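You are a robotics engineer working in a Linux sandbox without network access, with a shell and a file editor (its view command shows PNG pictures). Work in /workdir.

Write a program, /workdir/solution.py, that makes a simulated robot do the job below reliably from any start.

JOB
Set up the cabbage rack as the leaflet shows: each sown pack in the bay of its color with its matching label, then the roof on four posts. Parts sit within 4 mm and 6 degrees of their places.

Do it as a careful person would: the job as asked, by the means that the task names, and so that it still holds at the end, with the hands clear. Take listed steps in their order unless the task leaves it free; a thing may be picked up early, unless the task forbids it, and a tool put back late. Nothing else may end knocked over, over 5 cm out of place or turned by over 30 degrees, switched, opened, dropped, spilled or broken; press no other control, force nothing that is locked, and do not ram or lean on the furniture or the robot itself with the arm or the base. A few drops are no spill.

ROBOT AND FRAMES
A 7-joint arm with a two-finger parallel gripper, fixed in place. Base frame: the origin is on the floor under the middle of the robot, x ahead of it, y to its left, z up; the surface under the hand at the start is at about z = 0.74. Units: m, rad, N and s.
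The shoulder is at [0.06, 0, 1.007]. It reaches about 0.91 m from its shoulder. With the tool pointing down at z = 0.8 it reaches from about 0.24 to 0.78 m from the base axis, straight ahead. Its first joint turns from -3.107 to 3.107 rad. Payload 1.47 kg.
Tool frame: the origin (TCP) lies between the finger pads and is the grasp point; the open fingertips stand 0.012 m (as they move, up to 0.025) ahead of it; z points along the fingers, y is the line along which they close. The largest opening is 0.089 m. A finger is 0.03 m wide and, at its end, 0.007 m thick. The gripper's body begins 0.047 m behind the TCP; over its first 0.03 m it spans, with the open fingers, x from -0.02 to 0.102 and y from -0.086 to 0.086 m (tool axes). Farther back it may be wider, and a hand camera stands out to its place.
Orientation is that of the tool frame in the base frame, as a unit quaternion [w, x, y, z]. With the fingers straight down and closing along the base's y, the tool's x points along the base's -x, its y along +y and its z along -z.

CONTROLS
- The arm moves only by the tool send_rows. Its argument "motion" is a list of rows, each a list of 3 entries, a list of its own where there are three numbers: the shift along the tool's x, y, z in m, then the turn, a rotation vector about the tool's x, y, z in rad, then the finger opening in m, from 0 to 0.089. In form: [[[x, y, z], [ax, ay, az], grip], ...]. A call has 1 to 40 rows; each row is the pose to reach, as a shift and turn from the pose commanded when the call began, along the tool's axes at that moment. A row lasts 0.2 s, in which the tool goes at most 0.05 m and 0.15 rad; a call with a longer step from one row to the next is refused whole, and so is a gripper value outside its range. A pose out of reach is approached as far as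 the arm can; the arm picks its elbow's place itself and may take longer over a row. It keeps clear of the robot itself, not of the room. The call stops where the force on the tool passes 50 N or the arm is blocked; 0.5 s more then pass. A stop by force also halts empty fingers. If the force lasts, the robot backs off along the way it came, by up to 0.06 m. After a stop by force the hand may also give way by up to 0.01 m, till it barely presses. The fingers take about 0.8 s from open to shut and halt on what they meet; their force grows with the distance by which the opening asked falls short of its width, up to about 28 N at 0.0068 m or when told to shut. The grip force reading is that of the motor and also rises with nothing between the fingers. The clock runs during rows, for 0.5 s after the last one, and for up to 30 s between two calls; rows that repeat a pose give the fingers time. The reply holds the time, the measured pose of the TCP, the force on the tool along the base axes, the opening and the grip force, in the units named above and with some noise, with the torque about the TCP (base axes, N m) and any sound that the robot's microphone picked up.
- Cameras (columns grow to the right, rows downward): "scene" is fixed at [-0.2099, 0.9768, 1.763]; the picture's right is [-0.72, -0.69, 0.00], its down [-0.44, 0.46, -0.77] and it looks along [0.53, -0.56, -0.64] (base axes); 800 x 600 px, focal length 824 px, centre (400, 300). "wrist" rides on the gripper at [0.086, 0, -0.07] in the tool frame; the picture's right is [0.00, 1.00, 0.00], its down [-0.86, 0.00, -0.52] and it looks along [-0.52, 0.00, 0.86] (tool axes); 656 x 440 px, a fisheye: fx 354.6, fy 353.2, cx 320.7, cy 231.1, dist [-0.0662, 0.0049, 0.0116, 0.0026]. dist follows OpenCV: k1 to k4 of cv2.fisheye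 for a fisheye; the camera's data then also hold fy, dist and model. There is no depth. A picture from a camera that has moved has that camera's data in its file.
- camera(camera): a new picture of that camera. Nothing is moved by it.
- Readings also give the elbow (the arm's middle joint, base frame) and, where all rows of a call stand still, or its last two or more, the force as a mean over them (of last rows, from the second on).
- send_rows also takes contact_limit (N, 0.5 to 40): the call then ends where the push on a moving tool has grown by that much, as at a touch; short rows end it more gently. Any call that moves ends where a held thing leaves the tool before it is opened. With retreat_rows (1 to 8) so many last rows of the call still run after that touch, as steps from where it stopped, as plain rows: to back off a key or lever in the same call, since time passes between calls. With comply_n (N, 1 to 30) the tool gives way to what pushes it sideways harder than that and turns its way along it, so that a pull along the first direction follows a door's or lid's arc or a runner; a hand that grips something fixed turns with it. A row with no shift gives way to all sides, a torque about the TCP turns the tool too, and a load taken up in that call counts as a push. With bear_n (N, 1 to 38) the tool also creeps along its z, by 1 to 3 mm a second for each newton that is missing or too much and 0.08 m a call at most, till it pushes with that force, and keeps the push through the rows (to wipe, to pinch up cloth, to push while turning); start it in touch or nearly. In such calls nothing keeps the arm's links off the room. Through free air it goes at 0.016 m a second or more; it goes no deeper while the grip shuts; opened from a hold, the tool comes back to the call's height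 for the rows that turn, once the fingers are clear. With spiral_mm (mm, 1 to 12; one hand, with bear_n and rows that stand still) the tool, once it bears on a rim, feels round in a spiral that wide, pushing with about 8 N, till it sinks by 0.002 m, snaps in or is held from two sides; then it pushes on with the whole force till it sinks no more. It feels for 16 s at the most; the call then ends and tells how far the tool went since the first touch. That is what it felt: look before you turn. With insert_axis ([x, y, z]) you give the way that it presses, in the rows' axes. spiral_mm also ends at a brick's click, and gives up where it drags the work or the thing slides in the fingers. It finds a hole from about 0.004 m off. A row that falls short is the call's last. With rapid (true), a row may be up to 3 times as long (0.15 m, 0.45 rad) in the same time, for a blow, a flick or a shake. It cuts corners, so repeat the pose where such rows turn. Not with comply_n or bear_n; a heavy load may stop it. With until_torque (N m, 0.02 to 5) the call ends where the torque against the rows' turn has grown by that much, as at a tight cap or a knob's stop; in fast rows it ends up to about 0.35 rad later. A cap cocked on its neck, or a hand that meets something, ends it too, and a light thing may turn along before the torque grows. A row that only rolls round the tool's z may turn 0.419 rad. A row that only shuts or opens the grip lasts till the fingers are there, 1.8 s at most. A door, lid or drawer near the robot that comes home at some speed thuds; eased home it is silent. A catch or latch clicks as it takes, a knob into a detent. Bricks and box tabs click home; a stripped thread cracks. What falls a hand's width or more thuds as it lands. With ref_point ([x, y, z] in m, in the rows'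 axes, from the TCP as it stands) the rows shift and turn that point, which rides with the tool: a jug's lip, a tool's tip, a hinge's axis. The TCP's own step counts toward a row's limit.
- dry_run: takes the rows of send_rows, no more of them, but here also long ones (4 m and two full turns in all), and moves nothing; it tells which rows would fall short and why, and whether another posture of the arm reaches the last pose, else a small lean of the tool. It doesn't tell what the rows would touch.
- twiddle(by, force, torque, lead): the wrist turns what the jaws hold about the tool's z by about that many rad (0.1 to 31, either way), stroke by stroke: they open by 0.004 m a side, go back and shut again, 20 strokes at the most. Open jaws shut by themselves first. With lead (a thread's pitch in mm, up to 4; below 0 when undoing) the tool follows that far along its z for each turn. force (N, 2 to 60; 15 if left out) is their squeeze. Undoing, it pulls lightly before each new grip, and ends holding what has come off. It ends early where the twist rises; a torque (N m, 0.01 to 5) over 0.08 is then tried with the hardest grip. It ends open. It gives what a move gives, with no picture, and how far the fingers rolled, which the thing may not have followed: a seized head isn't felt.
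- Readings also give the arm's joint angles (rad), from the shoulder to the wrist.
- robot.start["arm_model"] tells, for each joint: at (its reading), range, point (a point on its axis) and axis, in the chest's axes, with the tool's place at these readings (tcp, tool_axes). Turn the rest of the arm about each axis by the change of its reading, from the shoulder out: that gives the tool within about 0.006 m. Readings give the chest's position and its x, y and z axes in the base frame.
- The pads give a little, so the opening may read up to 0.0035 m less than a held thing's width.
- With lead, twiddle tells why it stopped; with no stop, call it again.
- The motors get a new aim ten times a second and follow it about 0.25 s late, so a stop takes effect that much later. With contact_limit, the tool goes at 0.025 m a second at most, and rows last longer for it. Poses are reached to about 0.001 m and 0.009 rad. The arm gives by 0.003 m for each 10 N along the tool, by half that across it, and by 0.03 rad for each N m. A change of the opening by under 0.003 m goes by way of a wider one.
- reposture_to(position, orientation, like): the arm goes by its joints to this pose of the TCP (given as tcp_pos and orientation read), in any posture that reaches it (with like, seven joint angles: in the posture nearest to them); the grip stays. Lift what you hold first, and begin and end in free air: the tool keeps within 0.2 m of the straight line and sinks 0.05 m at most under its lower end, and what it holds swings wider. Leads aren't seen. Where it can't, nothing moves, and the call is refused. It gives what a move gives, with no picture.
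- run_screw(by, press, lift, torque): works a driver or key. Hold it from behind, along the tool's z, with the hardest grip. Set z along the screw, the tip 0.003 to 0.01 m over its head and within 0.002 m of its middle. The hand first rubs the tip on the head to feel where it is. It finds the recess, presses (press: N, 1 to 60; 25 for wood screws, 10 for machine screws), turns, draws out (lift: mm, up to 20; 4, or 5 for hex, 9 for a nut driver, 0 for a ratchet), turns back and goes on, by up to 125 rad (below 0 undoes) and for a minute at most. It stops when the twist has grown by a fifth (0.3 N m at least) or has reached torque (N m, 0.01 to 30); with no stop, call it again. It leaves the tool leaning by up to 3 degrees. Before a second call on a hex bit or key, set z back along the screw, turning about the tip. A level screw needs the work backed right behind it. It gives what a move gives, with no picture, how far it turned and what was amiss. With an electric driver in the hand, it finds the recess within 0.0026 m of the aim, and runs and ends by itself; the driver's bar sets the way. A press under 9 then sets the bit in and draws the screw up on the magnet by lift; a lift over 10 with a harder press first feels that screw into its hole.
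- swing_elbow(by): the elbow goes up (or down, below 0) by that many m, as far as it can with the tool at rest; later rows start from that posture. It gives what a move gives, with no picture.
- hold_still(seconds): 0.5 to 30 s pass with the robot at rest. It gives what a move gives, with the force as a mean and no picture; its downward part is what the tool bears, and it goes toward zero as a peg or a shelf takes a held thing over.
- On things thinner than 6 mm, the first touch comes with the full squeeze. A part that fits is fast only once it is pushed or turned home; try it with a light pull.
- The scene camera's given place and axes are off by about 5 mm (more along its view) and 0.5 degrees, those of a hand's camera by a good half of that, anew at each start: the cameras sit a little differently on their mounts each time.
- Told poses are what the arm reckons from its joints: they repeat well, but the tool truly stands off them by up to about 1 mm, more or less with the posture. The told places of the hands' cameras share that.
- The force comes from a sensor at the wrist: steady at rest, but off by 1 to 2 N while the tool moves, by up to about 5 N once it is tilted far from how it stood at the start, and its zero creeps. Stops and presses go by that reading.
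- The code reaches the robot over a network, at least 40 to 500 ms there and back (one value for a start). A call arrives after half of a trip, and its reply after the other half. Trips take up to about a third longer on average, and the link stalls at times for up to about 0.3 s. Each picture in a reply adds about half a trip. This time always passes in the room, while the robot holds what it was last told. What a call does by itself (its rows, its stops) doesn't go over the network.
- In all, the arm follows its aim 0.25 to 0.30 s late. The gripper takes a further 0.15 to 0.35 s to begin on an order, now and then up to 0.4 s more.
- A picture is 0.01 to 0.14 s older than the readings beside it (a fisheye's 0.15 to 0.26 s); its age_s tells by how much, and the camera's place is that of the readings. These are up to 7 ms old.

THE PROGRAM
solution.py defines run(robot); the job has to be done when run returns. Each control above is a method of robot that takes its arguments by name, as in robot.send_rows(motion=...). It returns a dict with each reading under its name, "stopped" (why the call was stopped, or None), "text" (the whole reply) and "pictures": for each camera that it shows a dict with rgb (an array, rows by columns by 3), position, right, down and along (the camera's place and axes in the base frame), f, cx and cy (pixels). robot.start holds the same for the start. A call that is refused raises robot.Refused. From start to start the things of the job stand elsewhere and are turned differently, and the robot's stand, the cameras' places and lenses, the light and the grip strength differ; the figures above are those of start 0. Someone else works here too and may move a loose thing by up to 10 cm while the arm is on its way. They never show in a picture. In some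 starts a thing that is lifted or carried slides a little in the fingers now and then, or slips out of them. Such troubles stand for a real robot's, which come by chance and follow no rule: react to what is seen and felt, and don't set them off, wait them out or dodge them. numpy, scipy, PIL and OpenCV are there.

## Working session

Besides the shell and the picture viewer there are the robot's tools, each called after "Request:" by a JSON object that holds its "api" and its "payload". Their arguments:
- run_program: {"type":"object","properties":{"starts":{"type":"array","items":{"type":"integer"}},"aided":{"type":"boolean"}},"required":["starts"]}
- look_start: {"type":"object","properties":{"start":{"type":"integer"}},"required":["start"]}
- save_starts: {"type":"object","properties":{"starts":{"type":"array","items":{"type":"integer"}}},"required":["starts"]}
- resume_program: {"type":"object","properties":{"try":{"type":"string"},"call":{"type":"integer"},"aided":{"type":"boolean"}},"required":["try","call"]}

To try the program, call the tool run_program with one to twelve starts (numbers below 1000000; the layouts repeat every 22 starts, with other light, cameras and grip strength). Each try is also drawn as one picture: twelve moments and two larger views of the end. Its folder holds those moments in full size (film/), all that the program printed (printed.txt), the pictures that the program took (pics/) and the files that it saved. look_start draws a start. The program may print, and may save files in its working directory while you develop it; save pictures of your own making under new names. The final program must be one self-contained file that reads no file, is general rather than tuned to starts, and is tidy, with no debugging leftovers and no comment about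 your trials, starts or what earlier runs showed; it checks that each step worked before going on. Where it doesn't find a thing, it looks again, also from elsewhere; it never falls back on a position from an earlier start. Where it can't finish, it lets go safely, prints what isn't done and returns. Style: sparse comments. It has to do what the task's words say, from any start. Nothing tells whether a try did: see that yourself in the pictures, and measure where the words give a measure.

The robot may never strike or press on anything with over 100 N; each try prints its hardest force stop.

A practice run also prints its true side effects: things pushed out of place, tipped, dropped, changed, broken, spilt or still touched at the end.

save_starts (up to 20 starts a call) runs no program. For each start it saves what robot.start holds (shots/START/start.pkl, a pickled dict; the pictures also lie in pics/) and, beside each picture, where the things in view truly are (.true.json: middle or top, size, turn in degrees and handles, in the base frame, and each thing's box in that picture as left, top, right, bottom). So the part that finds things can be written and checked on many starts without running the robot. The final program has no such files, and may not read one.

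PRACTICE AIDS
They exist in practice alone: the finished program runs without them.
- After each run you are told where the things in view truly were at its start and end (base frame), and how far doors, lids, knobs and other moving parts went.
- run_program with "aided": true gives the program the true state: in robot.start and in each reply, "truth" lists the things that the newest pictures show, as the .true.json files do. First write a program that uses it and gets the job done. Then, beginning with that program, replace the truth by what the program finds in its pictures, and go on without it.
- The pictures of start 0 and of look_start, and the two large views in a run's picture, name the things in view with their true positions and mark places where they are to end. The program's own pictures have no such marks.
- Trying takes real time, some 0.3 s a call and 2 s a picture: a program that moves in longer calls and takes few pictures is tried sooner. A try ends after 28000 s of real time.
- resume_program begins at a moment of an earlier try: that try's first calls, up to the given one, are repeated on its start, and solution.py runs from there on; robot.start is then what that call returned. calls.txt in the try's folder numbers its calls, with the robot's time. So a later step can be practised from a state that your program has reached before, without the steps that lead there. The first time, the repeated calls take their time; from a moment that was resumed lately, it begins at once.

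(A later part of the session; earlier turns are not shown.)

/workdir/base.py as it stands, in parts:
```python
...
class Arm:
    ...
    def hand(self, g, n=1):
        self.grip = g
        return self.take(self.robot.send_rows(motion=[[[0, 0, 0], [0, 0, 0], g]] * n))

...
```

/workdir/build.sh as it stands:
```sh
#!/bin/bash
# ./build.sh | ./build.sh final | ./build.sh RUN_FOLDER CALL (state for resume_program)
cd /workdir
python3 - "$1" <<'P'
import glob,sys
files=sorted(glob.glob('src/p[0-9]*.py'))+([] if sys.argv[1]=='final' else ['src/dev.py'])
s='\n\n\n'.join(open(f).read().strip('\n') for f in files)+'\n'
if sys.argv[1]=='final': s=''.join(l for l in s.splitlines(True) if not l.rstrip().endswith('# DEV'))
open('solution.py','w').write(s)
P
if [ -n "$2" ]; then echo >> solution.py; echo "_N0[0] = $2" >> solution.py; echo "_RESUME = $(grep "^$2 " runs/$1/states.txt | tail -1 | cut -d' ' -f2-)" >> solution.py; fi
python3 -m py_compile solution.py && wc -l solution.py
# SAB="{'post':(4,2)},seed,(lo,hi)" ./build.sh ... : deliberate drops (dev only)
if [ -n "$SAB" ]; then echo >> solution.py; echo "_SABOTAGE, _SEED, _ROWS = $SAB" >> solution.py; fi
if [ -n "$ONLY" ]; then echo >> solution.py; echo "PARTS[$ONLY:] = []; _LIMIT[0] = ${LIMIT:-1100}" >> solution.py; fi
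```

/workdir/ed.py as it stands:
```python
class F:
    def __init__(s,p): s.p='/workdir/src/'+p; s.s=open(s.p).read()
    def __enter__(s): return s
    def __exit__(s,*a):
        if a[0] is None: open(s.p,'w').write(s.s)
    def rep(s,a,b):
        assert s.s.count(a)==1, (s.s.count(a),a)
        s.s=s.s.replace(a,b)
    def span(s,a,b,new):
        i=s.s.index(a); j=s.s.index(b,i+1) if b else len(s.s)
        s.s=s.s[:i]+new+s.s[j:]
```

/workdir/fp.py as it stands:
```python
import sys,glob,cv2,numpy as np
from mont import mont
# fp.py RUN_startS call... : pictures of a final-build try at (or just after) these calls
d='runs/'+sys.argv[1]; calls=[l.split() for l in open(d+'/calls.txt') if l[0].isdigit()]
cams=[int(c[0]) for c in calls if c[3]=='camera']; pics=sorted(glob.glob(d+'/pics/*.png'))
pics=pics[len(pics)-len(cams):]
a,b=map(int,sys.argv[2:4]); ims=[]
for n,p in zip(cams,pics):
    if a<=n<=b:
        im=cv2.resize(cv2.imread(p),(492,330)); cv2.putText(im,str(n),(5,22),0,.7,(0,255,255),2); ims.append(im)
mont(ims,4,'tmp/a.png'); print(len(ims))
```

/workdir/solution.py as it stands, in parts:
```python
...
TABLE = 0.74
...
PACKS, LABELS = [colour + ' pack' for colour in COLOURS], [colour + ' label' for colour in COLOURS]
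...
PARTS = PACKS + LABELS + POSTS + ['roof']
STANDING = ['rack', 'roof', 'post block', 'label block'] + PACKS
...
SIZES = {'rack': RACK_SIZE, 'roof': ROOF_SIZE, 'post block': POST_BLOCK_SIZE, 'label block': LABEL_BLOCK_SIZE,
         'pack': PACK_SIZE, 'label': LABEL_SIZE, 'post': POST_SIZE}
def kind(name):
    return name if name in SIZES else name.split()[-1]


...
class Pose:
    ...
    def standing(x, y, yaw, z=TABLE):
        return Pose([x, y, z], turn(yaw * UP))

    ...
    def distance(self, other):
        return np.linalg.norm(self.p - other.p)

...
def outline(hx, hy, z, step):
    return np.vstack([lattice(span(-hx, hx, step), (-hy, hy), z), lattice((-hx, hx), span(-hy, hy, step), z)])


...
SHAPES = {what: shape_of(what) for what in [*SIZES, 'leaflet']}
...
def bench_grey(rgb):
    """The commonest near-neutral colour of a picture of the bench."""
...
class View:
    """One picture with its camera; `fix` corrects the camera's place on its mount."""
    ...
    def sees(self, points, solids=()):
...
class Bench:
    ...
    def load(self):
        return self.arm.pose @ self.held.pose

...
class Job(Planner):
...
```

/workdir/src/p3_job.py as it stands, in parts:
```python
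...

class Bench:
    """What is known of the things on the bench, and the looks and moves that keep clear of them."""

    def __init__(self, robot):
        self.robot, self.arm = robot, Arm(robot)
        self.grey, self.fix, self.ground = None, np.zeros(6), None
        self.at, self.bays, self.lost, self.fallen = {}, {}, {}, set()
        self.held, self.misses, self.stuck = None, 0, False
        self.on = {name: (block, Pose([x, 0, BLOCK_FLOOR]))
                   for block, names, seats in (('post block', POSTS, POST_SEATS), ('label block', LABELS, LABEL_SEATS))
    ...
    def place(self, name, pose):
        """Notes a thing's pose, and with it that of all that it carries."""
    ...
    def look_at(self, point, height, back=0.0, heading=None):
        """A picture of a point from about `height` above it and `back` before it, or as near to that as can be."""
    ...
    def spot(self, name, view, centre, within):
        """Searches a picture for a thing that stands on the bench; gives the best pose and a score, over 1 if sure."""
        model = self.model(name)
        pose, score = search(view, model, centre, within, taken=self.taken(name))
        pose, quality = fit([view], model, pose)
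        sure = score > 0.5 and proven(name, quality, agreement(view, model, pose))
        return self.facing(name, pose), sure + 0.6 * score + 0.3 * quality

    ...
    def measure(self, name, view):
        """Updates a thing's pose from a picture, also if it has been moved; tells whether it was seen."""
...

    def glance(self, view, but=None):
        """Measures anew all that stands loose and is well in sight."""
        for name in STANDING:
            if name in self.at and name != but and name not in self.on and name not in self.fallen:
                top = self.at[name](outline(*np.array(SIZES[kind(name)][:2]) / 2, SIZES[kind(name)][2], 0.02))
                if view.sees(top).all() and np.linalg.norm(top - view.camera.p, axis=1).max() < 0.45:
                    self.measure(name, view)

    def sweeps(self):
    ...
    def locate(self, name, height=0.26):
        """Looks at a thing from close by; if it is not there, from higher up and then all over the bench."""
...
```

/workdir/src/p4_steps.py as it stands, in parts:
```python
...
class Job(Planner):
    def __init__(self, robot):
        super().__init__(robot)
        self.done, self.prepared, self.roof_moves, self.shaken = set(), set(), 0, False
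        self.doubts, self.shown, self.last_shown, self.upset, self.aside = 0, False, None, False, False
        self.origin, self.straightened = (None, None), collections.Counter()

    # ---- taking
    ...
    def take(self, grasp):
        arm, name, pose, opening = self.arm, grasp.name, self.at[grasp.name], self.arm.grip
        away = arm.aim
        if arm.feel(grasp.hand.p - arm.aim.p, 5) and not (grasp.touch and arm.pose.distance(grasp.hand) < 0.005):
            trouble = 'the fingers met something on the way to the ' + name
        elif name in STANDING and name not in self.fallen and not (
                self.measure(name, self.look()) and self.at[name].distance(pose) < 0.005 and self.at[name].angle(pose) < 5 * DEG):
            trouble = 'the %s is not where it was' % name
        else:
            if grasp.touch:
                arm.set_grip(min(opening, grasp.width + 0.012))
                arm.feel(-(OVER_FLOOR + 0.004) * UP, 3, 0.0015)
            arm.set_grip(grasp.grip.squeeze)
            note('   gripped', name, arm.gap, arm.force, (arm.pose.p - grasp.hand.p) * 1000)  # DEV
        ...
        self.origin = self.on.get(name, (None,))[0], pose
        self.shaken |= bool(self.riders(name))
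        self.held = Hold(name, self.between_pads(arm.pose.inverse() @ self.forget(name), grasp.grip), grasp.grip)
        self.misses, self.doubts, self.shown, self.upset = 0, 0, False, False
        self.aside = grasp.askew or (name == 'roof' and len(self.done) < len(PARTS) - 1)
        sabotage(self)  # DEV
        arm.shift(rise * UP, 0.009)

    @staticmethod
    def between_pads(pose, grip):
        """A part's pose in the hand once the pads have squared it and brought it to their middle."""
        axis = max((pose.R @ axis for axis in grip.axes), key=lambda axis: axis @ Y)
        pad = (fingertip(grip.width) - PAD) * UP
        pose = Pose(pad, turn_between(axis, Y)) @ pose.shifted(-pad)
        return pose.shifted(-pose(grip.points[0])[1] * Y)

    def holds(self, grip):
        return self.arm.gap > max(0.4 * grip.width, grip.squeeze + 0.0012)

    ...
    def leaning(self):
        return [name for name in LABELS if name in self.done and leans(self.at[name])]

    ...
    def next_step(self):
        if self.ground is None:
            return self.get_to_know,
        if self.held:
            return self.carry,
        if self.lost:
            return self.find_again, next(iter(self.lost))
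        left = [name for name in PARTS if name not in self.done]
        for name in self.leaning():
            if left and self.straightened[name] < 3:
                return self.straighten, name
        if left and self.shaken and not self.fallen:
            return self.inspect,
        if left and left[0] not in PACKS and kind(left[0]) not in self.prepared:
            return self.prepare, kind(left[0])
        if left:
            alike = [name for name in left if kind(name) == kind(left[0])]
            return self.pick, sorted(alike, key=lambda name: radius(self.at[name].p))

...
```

View /workdir/runs/052_start229/film.png

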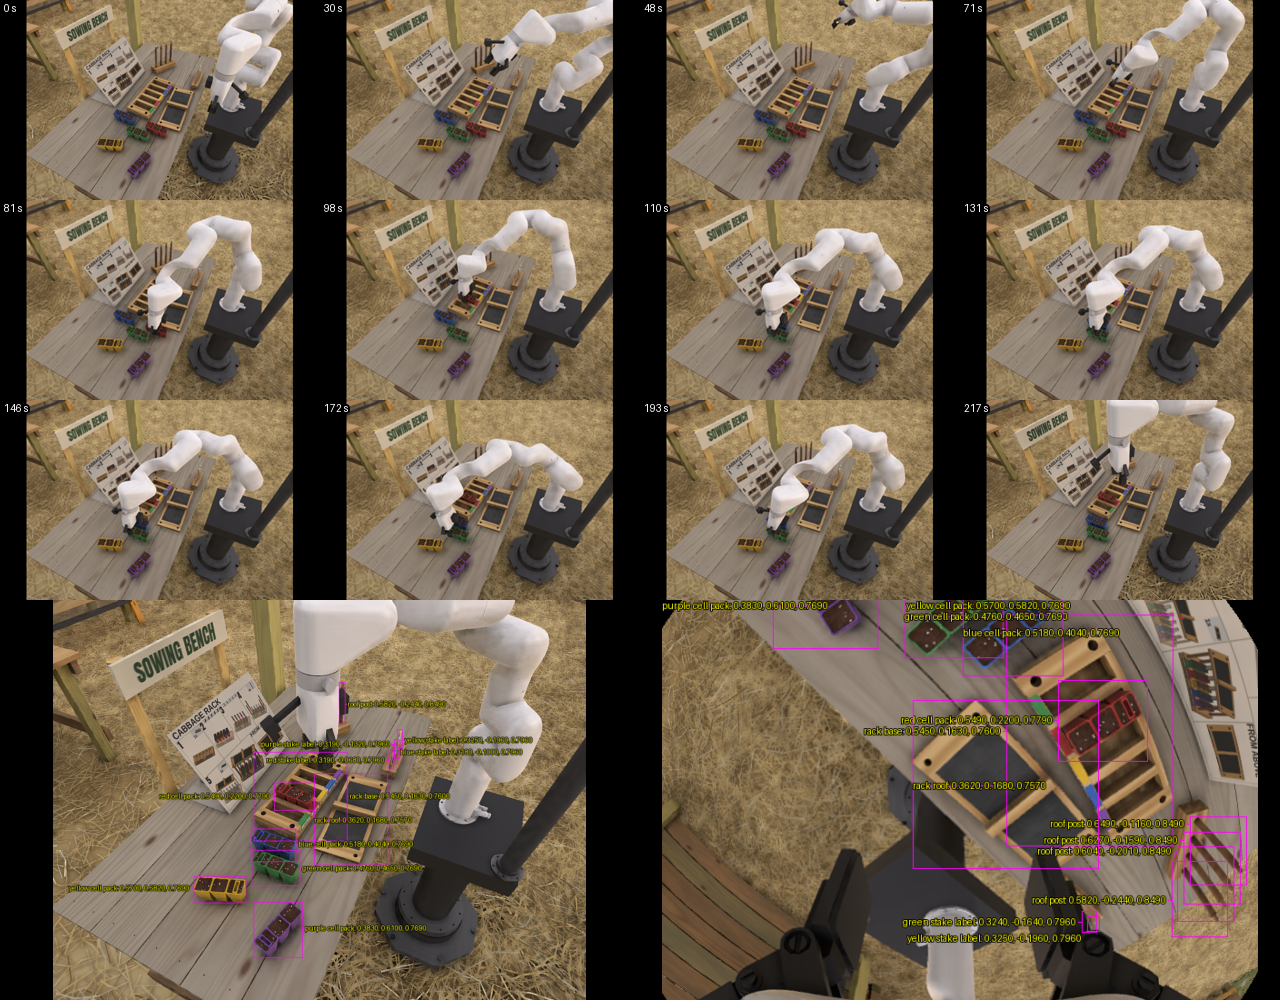

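```bash
cd /workdir && python fp.py 052_start229 46 100 && grep -n "def choose" -A32 src/p3z_plan.py && grep -n "def plan\b" -A40 src/p3z_plan.py && grep -n "def can_take" -A16 src/p3z_plan.py; grep -n "def sees" -A10 src/p1_vision.py; grep -n "failed" src/*.py
```

```text
14
165:    def choose(self, names):
166-        """The grasp on one of the parts that brings it farthest."""
167-        for stage, room, name in itertools.product(range(4), (0.004, 0.002), names):
168-            grasp = stage <= len(RESTS[kind(name)]) and self.plan(name, self.at[name], stage, room)
169-            if grasp:
170-                note('   plan', name, stage, room, self.at[name].local(grasp.hand.p) * 1000, tool_angles(grasp.hand.R) / DEG, grasp.width, grasp.touch)  # DEV
171-                return grasp
172-
173-    def free_place(self):
174-        """Where to set the held part down, in a way that lets the next grasp bring it farther if there is one."""
175-        name, inhand, _ = self.held
176-        obstacles, here, shape = self.obstacles(), self.load.p, SHAPES[kind(name)][::7]
177-        around = cKDTree(obstacles[:, :2])
178-        points = [SHOULDER + r * heading_vector(side * DEG) for r in (0.4, 0.46, 0.52, 0.58, 0.64) for side in range(-80, 81, 5)]
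179-        options = [(point, twist) for point in points if self.on_ground([point]) and around.query(point[:2])[0] > 0.035
180-                   for twist in range(-165, 166, 15)]
181-        options.sort(key=lambda option: np.hypot(*(option[0] - here)[:2]) + 0.001 * abs(option[1]))
182-        for stage, ups in enumerate(RESTS[kind(name)] + [[self.load.R[2]]], 1):
183-            for up, (room, foresee) in itertools.product(nearest_rests(ups, -inhand.R[2])[:1], ((0.03, True), (0.012, True), (0.012, False))):
184-                misses = collections.Counter()
185-                for point, twist in timely(options, 12):
186-                    if misses[twist] > 1:
187-                        continue
188-                    place = resting(name, inhand, up, point, azimuth(point) + twist * DEG)
189-                    short = max(0, -0.002 - clearance(place @ inhand.inverse(), self.arm.gap, NOTHING))
190-                    hand = (place @ inhand.inverse()).shifted((0.004 + short) * UP)
191-                    if short > LET_GO[kind(name)]:
192-                        break
193-                    ways = hand, hand.shifted(HOVER * UP), backed(hand, 0.06)
194-                    if (all(comfortable(at, bend=WELL_BENT if room > 0.02 else -1.0) for at in ways)
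195-                            and around.query(place(shape)[:, :2])[0].min() > room and self.on_ground(place(shape[::5]))
196-                            and access(hand, self.arm.gap, obstacles)[0] > 0.002):
197-                        if not foresee or any(self.plan(name, place, earlier, 0.004, 0.6) for earlier in range(min(stage, len(RESTS[kind(name)])))):
150:    def plan(self, name, pose, stage, room, seconds=2.5):
151-        """The best grasp from which a part at that pose can be brought to a stage."""
152-        obstacles = self.obstacles(name)
153-        for up in nearest_rests(RESTS[kind(name)][stage - 1], pose.R[2]) if stage else [UP]:
154-            for grasp in timely(grasps(name, pose, up, stage == 0), seconds):
155-                inhand = grasp.hand.inverse() @ pose
156-                if not comfortable(grasp.hand, bend=WELL_BENT if room > 0.003 else -1.0) or clearance(grasp.hand, grasp.width, NOTHING) < room:
157-                    continue
158-                if stage:
159-                    hand = resting(name, inhand, up, SHOULDER + 0.55 * X, np.pi / 3) @ inhand.inverse()
160-                    if not comfortable(hand) or clearance(hand, grasp.width, NOTHING) < 0.004 - LET_GO[kind(name)]:
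161-                        continue
162-                if self.can_take(grasp, pose, obstacles, room) and (stage or self.way_in(name, inhand, grasp.width, obstacles, grasp.hand)):
163-                    return grasp
164-
165-    def choose(self, names):
166-        """The grasp on one of the parts that brings it farthest."""
167-        for stage, room, name in itertools.product(range(4), (0.004, 0.002), names):
168-            grasp = stage <= len(RESTS[kind(name)]) and self.plan(name, self.at[name], stage, room)
169-            if grasp:
170-                note('   plan', name, stage, room, self.at[name].local(grasp.hand.p) * 1000, tool_angles(grasp.hand.R) / DEG, grasp.width, grasp.touch)  # DEV
171-                return grasp
172-
173-    def free_place(self):
174-        """Where to set the held part down, in a way that lets the next grasp bring it farther if there is one."""
175-        name, inhand, _ = self.held
176-        obstacles, here, shape = self.obstacles(), self.load.p, SHAPES[kind(name)][::7]
177-        around = cKDTree(obstacles[:, :2])
178-        points = [SHOULDER + r * heading_vector(side * DEG) for r in (0.4, 0.46, 0.52, 0.58, 0.64) for side in range(-80, 81, 5)]
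179-        options = [(point, twist) for point in points if self.on_ground([point]) and around.query(point[:2])[0] > 0.035
180-                   for twist in range(-165, 166, 15)]
181-        options.sort(key=lambda option: np.hypot(*(option[0] - here)[:2]) + 0.001 * abs(option[1]))
182-        for stage, ups in enumerate(RESTS[kind(name)] + [[self.load.R[2]]], 1):
183-            for up, (room, foresee) in itertools.product(nearest_rests(ups, -inhand.R[2])[:1], ((0.03, True), (0.012, True), (0.012, False))):
184-                misses = collections.Counter()
185-                for point, twist in timely(options, 12):
186-                    if misses[twist] > 1:
187-                        continue
188-                    place = resting(name, inhand, up, point, azimuth(point) + twist * DEG)
189-                    short = max(0, -0.002 - clearance(place @ inhand.inverse(), self.arm.gap, NOTHING))
190-                    hand = (place @ inhand.inverse()).shifted((0.004 + short) * UP)
141:    def can_take(self, grasp, pose, obstacles, room):
142-        """The opening for a grasp, if the hand can get there and lift the part."""
143-        hand = grasp.hand
144-        if (comfortable(hand) and comfortable(hand.shifted(LIFT * UP)) and comfortable(backed(hand, 0.07))
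145-                and not any(hand.distance(other) < 0.012 and hand.angle(other) < 10 * DEG for other in self.failed)):
146-            left, opening = access(hand, grasp.width, obstacles, pose(SHAPES[kind(grasp.name)]))
147-            if left > room and clearance(hand.shifted(LIFT / 2 * UP), grasp.width, obstacles) > 0.001:
148-                return opening
149-
150-    def plan(self, name, pose, stage, room, seconds=2.5):
151-        """The best grasp from which a part at that pose can be brought to a stage."""
152-        obstacles = self.obstacles(name)
153-        for up in nearest_rests(RESTS[kind(name)][stage - 1], pose.R[2]) if stage else [UP]:
154-            for grasp in timely(grasps(name, pose, up, stage == 0), seconds):
155-                inhand = grasp.hand.inverse() @ pose
156-                if not comfortable(grasp.hand, bend=WELL_BENT if room > 0.003 else -1.0) or clearance(grasp.hand, grasp.width, NOTHING) < room:
157-                    continue
84:    def sees(self, points, solids=()):
85-        seen = sample(self.clear, self.project(points)) > 0.99
86-        for pose, size in solids:
87-            eye = pose.local(self.camera.p)
88-            ray = pose.local(points) - eye + 1e-12
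89-            low, high = (corners_of(size)[:, None] - eye) / ray
90-            enter, leave = np.minimum(low, high).max(axis=1), np.maximum(low, high).min(axis=1)
91-            seen &= (enter > leave) | ((1 - enter) * np.linalg.norm(ray, axis=1) < 0.002)
92-        return seen
93-
94-    def near_tone(self, a, b, radius):
src/p3z_plan.py:107:        self.failed = []
src/p3z_plan.py:145:                and not any(hand.distance(other) < 0.012 and hand.angle(other) < 10 * DEG for other in self.failed)):
src/p3z_plan.py:255:                if hand and not any(hand.distance(other) < 0.012 for other in self.failed):
src/p4_steps.py:63:        self.failed.append(grasp.hand)
src/p4_steps.py:65:        self.failed.pop()
src/p4_steps.py:94:            self.failed.append(grasp.hand)
src/p4_steps.py:134:        self.failed.append(hand)
```

View /workdir/tmp/a.png

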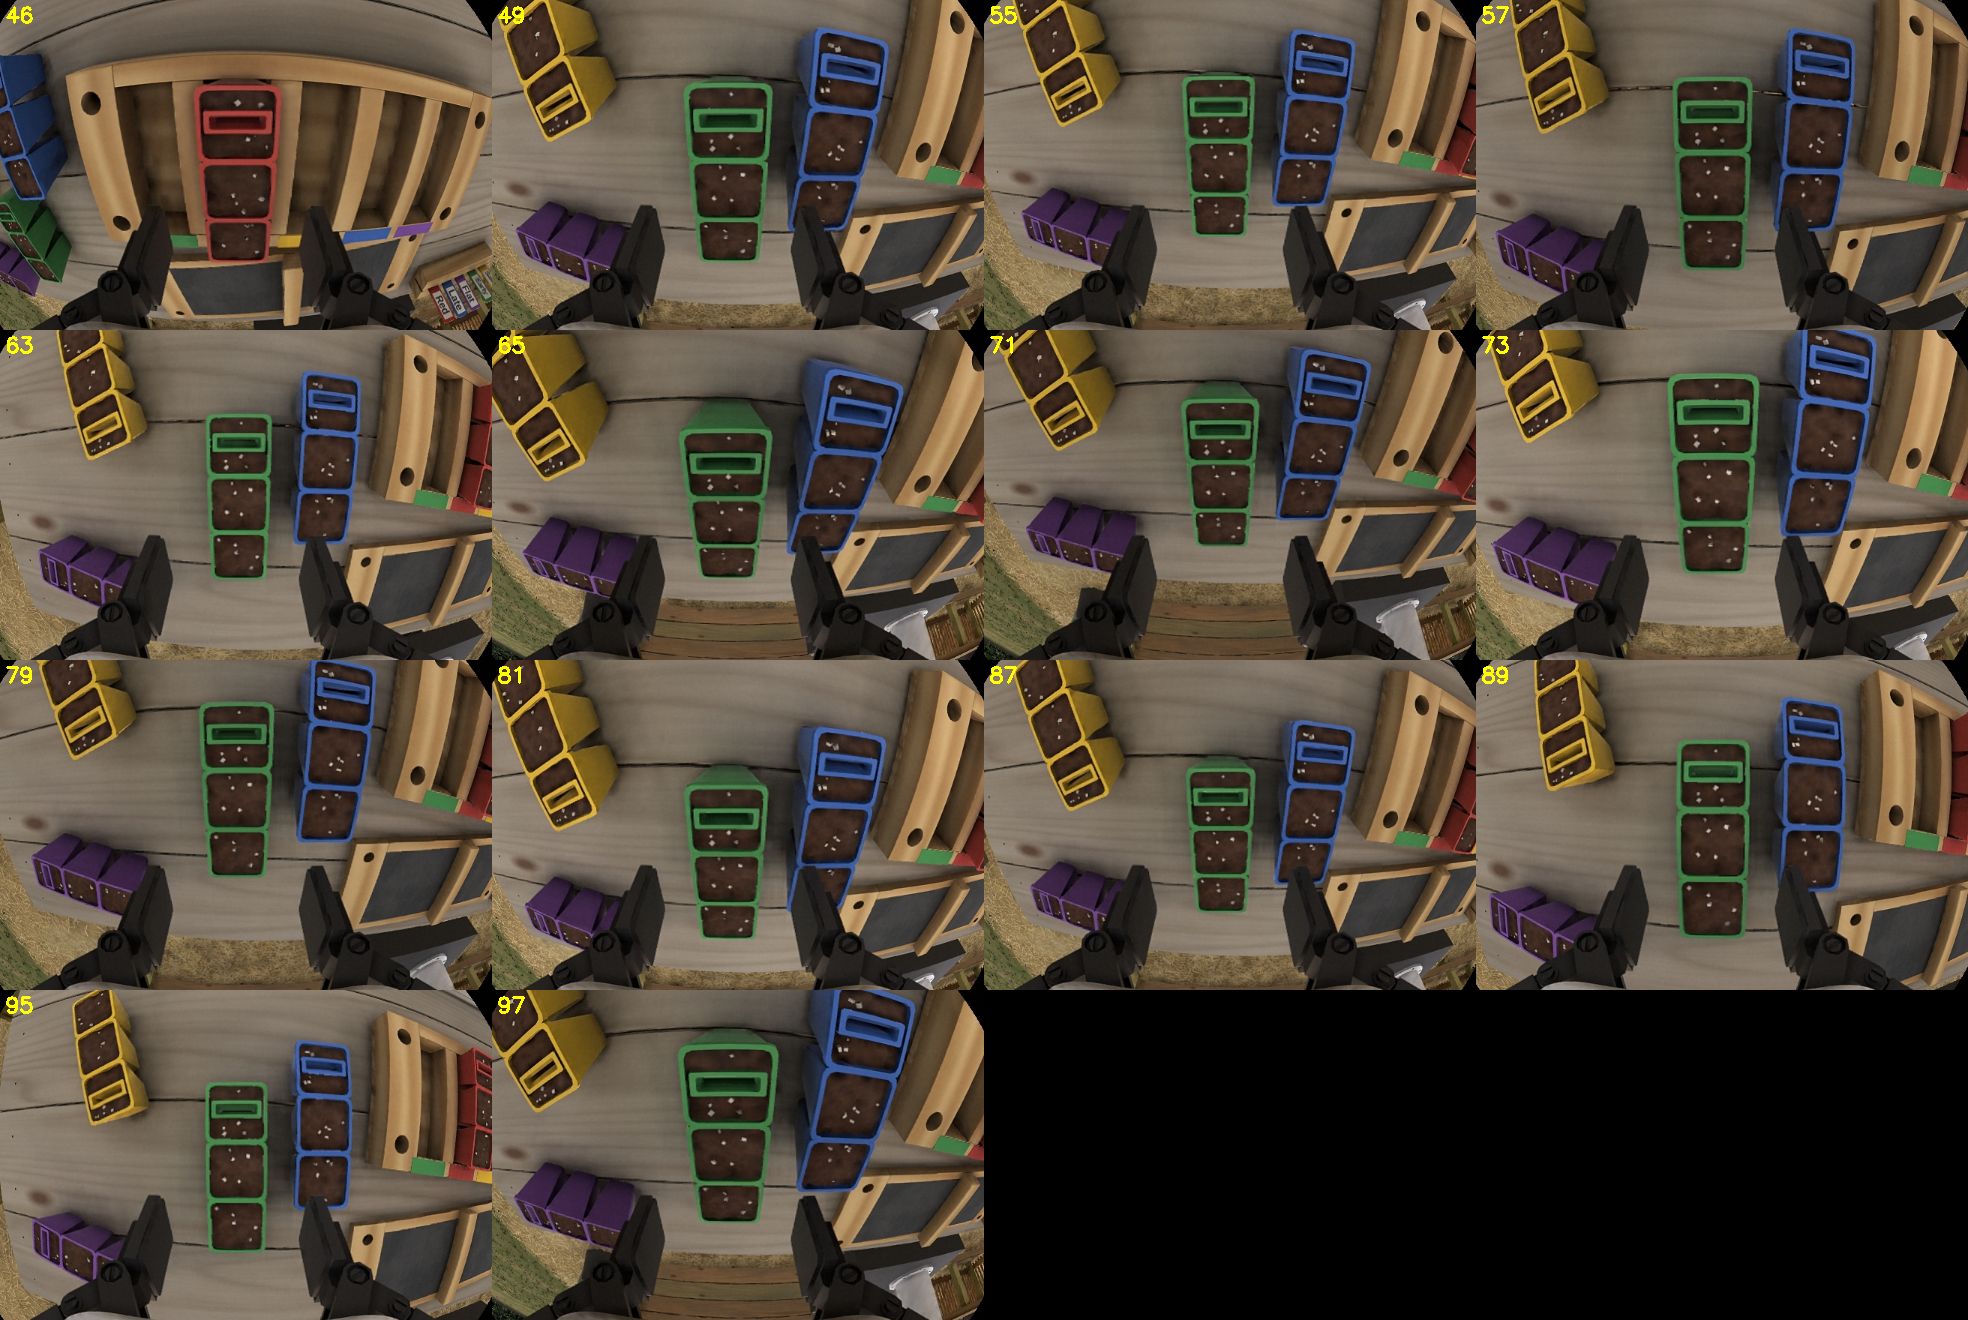

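```bash
cd /workdir && python - <<'P'
from ed import F
with F('p3_job.py') as f:
    f.rep('''    def glance(self, view, but=None):
        """Measures anew all that stands loose and is well in sight."""
        for name in STANDING:
            if name in self.at and name != but and name not in self.on and name not in self.fallen:
                top = self.at[name](outline(*np.array(SIZES[kind(name)][:2]) / 2, SIZES[kind(name)][2], 0.02))
                if view.sees(top).all() and np.linalg.norm(top - view.camera.p, axis=1).max() < 0.45:
                    self.measure(name, view)
''', '''    def loose(self):
        return [name for name in STANDING if name in self.at and name not in self.on and name not in self.fallen]

    def glance(self, view, but=None):
        """Measures anew all that stands loose and is well in sight, and the packs that have been moved into sight."""
        for name in self.loose():
            if name != but and in_sight(name, self.at[name], view) == 1:
                self.measure(name, view)
            elif name != but and name in PACKS and np.hypot(*(self.at[name].p - view.camera.p)[:2]) < 0.3:
                pose, score = self.spot(name, view, self.at[name].p, 0.13)
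                if score > 1 and in_sight(name, pose, view) > 0.75 and pose.distance(self.at[name]) > 0.012:
                    self.place(name, pose)
''')
    f.rep('''class Bench:
''', '''def in_sight(name, pose, view):
    """The share of a thing's top edge that a picture shows from near by."""
    top = pose(outline(*np.array(SIZES[kind(name)][:2]) / 2, SIZES[kind(name)][2], 0.02))
    return np.mean(view.sees(top) & (np.linalg.norm(top - view.camera.p, axis=1) < 0.45))


class Bench:
''')
with F('p4_steps.py') as f:
    f.rep('''        self.origin, self.straightened = (None, None), collections.Counter()
''', '''        self.origin, self.straightened, self.hindered = (None, None), collections.Counter(), None
''')
    f.rep('''            trouble = 'the fingers met something on the way to the ' + name
''', '''            trouble, self.hindered = 'the fingers met something on the way to the ' + name, grasp.hand.p
''')
    f.rep('''    @staticmethod
    def between_pads(pose, grip):
''', '''    def look_round(self):
        """Measures anew all that may have been moved to where the fingers met something."""
        point, self.hindered = np.r_[self.hindered[:2], TABLE], None
        view = self.look_at(point, 0.38)
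        for name in self.loose():
            near = np.hypot(*(self.at[name](SHAPES[kind(name)]) - point)[:, :2].T).min() < 0.18
            if near and not self.measure(name, view):
                self.locate(name, 0.34)

    @staticmethod
    def between_pads(pose, grip):
''')
    f.rep('''        left = [name for name in PARTS if name not in self.done]
        for name in self.leaning():
''', '''        if self.hindered is not None:
            return self.look_round,
        left = [name for name in PARTS if name not in self.done]
        for name in self.leaning():
''')
P
./build.sh final; cat fo.py | head -30; cat runs/052_start229/pics/063_wrist.json | head -c 700; echo; grep -n "^STANDING\|^PACKS" solution.py
```

```text
2201 solution.py
import sys,glob,cv2,json,numpy as np,importlib.util
from mont import mont
sp=importlib.util.spec_from_file_location('S','old/solution_051.py');S=importlib.util.module_from_spec(sp);sp.loader.exec_module(S)
d='runs/051_start210'; calls=[l.split() for l in open(d+'/calls.txt') if l[0].isdigit()]
cams=[int(c[0]) for c in calls if c[3]=='camera']; pics=sorted(glob.glob(d+'/pics/*.png')); pics=pics[len(pics)-len(cams):]
pack=S.Pose.standing(.529,-.043,-95*S.DEG,.75); seat=pack@S.Pose(S.SLOT_FLOOR); ims=[]
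for n,p in zip(cams,pics):
    if 165<=n<=327 and 'wrist' in p:
        j=json.load(open(p[:-3]+'json')); im=cv2.imread(p)
        R=np.array([j['right'],j['down'],j['along']]); K=np.array([[j['f'],0,j['cx']],[0,j['fy'],j['cy']],[0,0,1]])
        def pr(P): return cv2.fisheye.projectPoints(((P-j['position'])@R.T)[None],np.zeros(3),np.zeros(3),K,np.array(j['dist']))[0][0]
        o=pr(seat([(-.011,0,.036),(-.011,0,.1),(.011,0,.1),(.011,0,.036)])); c=o.mean(0)
        if not(30<c[0]<630 and 20<c[1]<420) or np.linalg.norm(seat.p-j['position'])>.42: continue
        k=4;M=np.array([[k,0,170-k*c[0]],[0,k,170-k*c[1]]]); im=cv2.warpAffine(im,M,(340,340),flags=cv2.INTER_CUBIC)
        cv2.polylines(im,[np.int32((o-c)*k+170)],True,(0,255,0),1); cv2.putText(im,str(n),(5,22),0,.7,(0,255,255),2); ims.append(im)
mont(ims,5,'tmp/a.png');print(len(ims))
{"position": [0.5615, 0.4692, 0.9168], "right": [0.0467, -0.9989, 0.0014], "down": [-0.8537, -0.0392, 0.5193], "along": [-0.5187, -0.0254, -0.8546], "f": 354.6, "cx": 320.7, "cy": 231.1, "fy": 353.2, "dist": [-0.0662, 0.0049, 0.0116, 0.0026], "model": "fisheye", "age_s": 0.211}
19:PACKS, LABELS = [colour + ' pack' for colour in COLOURS], [colour + ' label' for colour in COLOURS]
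22:STANDING = ['rack', 'roof', 'post block', 'label block'] + PACKS
```

```bash
cd /workdir && cat > tgl.py <<'P'
import sys,glob,cv2,json,time,pickle,numpy as np
import solution as S
def views(d,a,b):
    calls=[l.split() for l in open(d+'/calls.txt') if l[0].isdigit()]
    cams=[int(c[0]) for c in calls if c[3]=='camera']; pics=sorted(glob.glob(d+'/pics/*.png')); pics=pics[len(pics)-len(cams):]
    grey=S.bench_grey(cv2.imread(d+'/pics/000_wrist.png')[...,::-1].copy())
    Rc=np.array([[0,1,0],[-.856,0,-.517],[-.517,0,.856]]).T
    for n,p in zip(cams,pics):
        if a<=n<=b and 'wrist' in p:
            j=json.load(open(p[:-3]+'json')); j['rgb']=cv2.imread(p)[...,::-1].copy()
            R=np.array([j['right'],j['down'],j['along']]).T@Rc.T; u,_,v=np.linalg.svd(R); R=u@v
            yield n,S.View(j,grey,np.zeros(6),S.Pose(np.array(j['position'])-R@S.CAMERA_AT,R),0.08)
def bench(T):
    b=S.Bench.__new__(S.Bench); b.at={k:S.Pose.standing(x,y,a*S.DEG,.74) for k,(x,y,a) in T.items()}
    b.on,b.fallen,b.held,b.bays={},set(),None,{}
    return b
T={229:{'rack':(.545,.163,-93),'roof':(.362,.168,-86),'green pack':(.476,.465,-87),'yellow pack':(.57,.582,110),'blue pack':(.603,.401,-88),'purple pack':(.383,.61,-13)},
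221:{'rack':(.615,.179,-85),'roof':(.407,.18,-94),'green pack':(.636,.527,107),'yellow pack':(.67,.635,-91),'blue pack':(.632,.442,-89),'purple pack':(.425,.623,22)},
225:{'rack':(.559,.045,-94),'roof':(.337,.013,-95),'green pack':(.66,.446,123),'yellow pack':(.46,.549,-103),'blue pack':(.581,.312,-78),'purple pack':(.42,.422,-126)}}
s=int(sys.argv[1])
for n,v in views('runs/052_start%d'%s,28,110):
    b=bench(T[s]); old=dict(b.at); t=time.time()
    seen={k:S.in_sight(k,p,v) for k,p in old.items()}
    b.glance(v)
    print(s,n,'%.1fs'%(time.time()-t),'blue in sight %.2f'%seen['blue pack'],[(k,np.round(b.at[k].p,3).tolist(),round(b.at[k].yaw/S.DEG),round(float(seen[k]),2)) for k in old if b.at[k].distance(old[k])>0.008])
P
for s in 229 221 225; do OMP_NUM_THREADS=1 timeout 100 python tgl.py $s > tmp/g$s.txt 2>&1 & done; wait; cat tmp/g229.txt tmp/g221.txt tmp/g225.txt
```

```text
229 30 0.2s blue in sight 0.00 []
229 34 0.2s blue in sight 0.00 []
229 38 0.1s blue in sight 0.62 []
229 46 0.1s blue in sight 0.58 []
229 49 0.3s blue in sight 0.46 [('blue pack', [0.507, 0.41, 0.74], -89, 0.46)]
229 55 0.2s blue in sight 0.46 [('blue pack', [0.506, 0.409, 0.74], -89, 0.46)]
229 57 0.2s blue in sight 0.46 [('blue pack', [0.508, 0.41, 0.74], -89, 0.46)]
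229 63 0.2s blue in sight 0.50 [('blue pack', [0.508, 0.408, 0.74], -88, 0.5)]
229 65 0.2s blue in sight 0.46 [('blue pack', [0.508, 0.409, 0.74], -88, 0.46)]
229 71 0.3s blue in sight 0.42 [('blue pack', [0.508, 0.409, 0.74], -88, 0.42)]
229 73 0.3s blue in sight 0.38 []
229 79 0.2s blue in sight 0.38 [('blue pack', [0.508, 0.407, 0.74], -88, 0.38)]
229 81 0.2s blue in sight 0.54 [('blue pack', [0.509, 0.408, 0.74], -88, 0.54)]
229 87 0.3s blue in sight 0.54 [('blue pack', [0.509, 0.408, 0.74], -88, 0.54)]
229 89 0.2s blue in sight 0.50 [('blue pack', [0.509, 0.408, 0.74], -88, 0.5)]
229 95 0.2s blue in sight 0.58 [('blue pack', [0.513, 0.408, 0.74], -88, 0.58)]
229 97 0.2s blue in sight 0.38 []
229 103 0.2s blue in sight 0.33 [('blue pack', [0.509, 0.407, 0.74], -88, 0.33)]
229 105 0.2s blue in sight 0.54 [('blue pack', [0.511, 0.408, 0.74], -88, 0.54)]
221 29 0.1s blue in sight 0.54 []
221 37 0.1s blue in sight 0.46 []
221 40 0.2s blue in sight 0.00 []
221 43 0.2s blue in sight 0.00 []
221 47 0.0s blue in sight 0.00 []
221 55 0.0s blue in sight 0.00 []
221 58 0.2s blue in sight 1.00 []
221 61 0.2s blue in sight 0.75 []
221 65 0.0s blue in sight 0.00 []
221 74 0.0s blue in sight 0.00 []
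221 77 0.2s blue in sight 0.92 []
221 80 0.3s blue in sight 0.62 []
221 84 0.2s blue in sight 0.62 []
221 92 0.1s blue in sight 0.62 []
221 95 0.2s blue in sight 0.38 []
221 98 0.2s blue in sight 0.00 []
221 101 0.2s blue in sight 0.00 []
221 103 0.3s blue in sight 0.62 []
221 109 0.2s blue in sight 1.00 []
225 33 0.1s blue in sight 0.50 []
225 36 0.3s blue in sight 0.00 []
225 39 0.3s blue in sight 0.00 []
225 43 0.0s blue in sight 0.00 []
225 52 0.0s blue in sight 0.00 []
225 55 0.1s blue in sight 1.00 []
225 58 0.2s blue in sight 1.00 []
225 62 0.0s blue in sight 0.00 []
225 71 0.0s blue in sight 0.00 []
225 74 0.3s blue in sight 0.00 []
225 77 0.3s blue in sight 0.00 []
225 83 0.2s blue in sight 1.00 []
225 86 0.3s blue in sight 1.00 []
225 88 0.2s blue in sight 1.00 []
225 90 0.3s blue in sight 1.00 []
225 92 0.4s blue in sight 1.00 [('green pack', [0.667, 0.441, 0.74], 128, 1.0)]
225 95 0.3s blue in sight 0.67 []
225 100 0.2s blue in sight 1.00 []
225 102 0.2s blue in sight 0.54 []
225 108 0.2s blue in sight 0.79 []
```

```bash
cd /workdir && sed -i 's/%s,28,110)/%s,110,144)/' tgl.py && timeout 60 python tgl.py 229; grep -cE 'note\(|DEV|truth|sabotage|lean_it|checkpoint|open\(|traceback' solution.py; diff old/solution_052.py solution.py; python - <<'P'
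import solution as S, numpy as np
j=S.Job.__new__(S.Job); j.at={'rack':S.Pose.standing(.545,.163,-1.6,.74),'blue pack':S.Pose.standing(.603,.401,-1.6,.74),'post block':S.Pose.standing(.6,-.2,-1.6,.74)}
j.on,j.fallen={},set(); j.hindered=np.array([.476,.465,.78])
j.look_at=lambda *a:print('look',a); j.measure=lambda n,v:print('measure',n); j.locate=lambda *a:print('locate',a)
j.look_round(); print(j.hindered)
P
cp solution.py old/solution_053.py; cp -r src old/src_053
```

```text
229 111 0.1s blue in sight 0.54 [('blue pack', [0.51, 0.408, 0.74], -88, 0.54)]
229 113 0.2s blue in sight 0.38 []
229 119 0.1s blue in sight 0.42 []
229 121 0.2s blue in sight 0.54 [('blue pack', [0.512, 0.408, 0.74], -88, 0.54)]
229 127 0.2s blue in sight 0.58 [('blue pack', [0.513, 0.406, 0.74], -88, 0.58)]
229 129 0.2s blue in sight 0.42 []
229 135 0.1s blue in sight 0.50 []
229 137 0.2s blue in sight 0.58 []
229 143 0.1s blue in sight 0.71 [('blue pack', [0.518, 0.408, 0.74], -88, 0.71)]
0
1063a1064,1069
> def in_sight(name, pose, view):
>     """The share of a thing's top edge that a picture shows from near by."""
>     top = pose(outline(*np.array(SIZES[kind(name)][:2]) / 2, SIZES[kind(name)][2], 0.02))
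>     return np.mean(view.sees(top) & (np.linalg.norm(top - view.camera.p, axis=1) < 0.45))
> 
> 
1236a1243,1245
>     def loose(self):
>         return [name for name in STANDING if name in self.at and name not in self.on and name not in self.fallen]
> 
1238,1243c1247,1254
<         """Measures anew all that stands loose and is well in sight."""
<         for name in STANDING:
<             if name in self.at and name != but and name not in self.on and name not in self.fallen:
<                 top = self.at[name](outline(*np.array(SIZES[kind(name)][:2]) / 2, SIZES[kind(name)][2], 0.02))
<                 if view.sees(top).all() and np.linalg.norm(top - view.camera.p, axis=1).max() < 0.45:
<                     self.measure(name, view)
---
>         """Measures anew all that stands loose and is well in sight, and the packs that have been moved into sight."""
>         for name in self.loose():
>             if name != but and in_sight(name, self.at[name], view) == 1:
>                 self.measure(name, view)
>             elif name != but and name in PACKS and np.hypot(*(self.at[name].p - view.camera.p)[:2]) < 0.3:
>                 pose, score = self.spot(name, view, self.at[name].p, 0.13)
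>                 if score > 1 and in_sight(name, pose, view) > 0.75 and pose.distance(self.at[name]) > 0.012:
>                     self.place(name, pose)
1678c1689
<         self.origin, self.straightened = (None, None), collections.Counter()
---
>         self.origin, self.straightened, self.hindered = (None, None), collections.Counter(), None
1731c1742
<             trouble = 'the fingers met something on the way to the ' + name
---
>             trouble, self.hindered = 'the fingers met something on the way to the ' + name, grasp.hand.p
1755a1767,1775
>     def look_round(self):
>         """Measures anew all that may have been moved to where the fingers met something."""
>         point, self.hindered = np.r_[self.hindered[:2], TABLE], None
>         view = self.look_at(point, 0.38)
>         for name in self.loose():
>             near = np.hypot(*(self.at[name](SHAPES[kind(name)]) - point)[:, :2].T).min() < 0.18
>             if near and not self.measure(name, view):
>                 self.locate(name, 0.34)
> 
2114a2135,2136
>         if self.hindered is not None:
>             return self.look_round,
look (array([0.476, 0.465, 0.74 ]), 0.38)
measure rack
locate ('rack', 0.34)
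measure blue pack
locate ('blue pack', 0.34)
None
```

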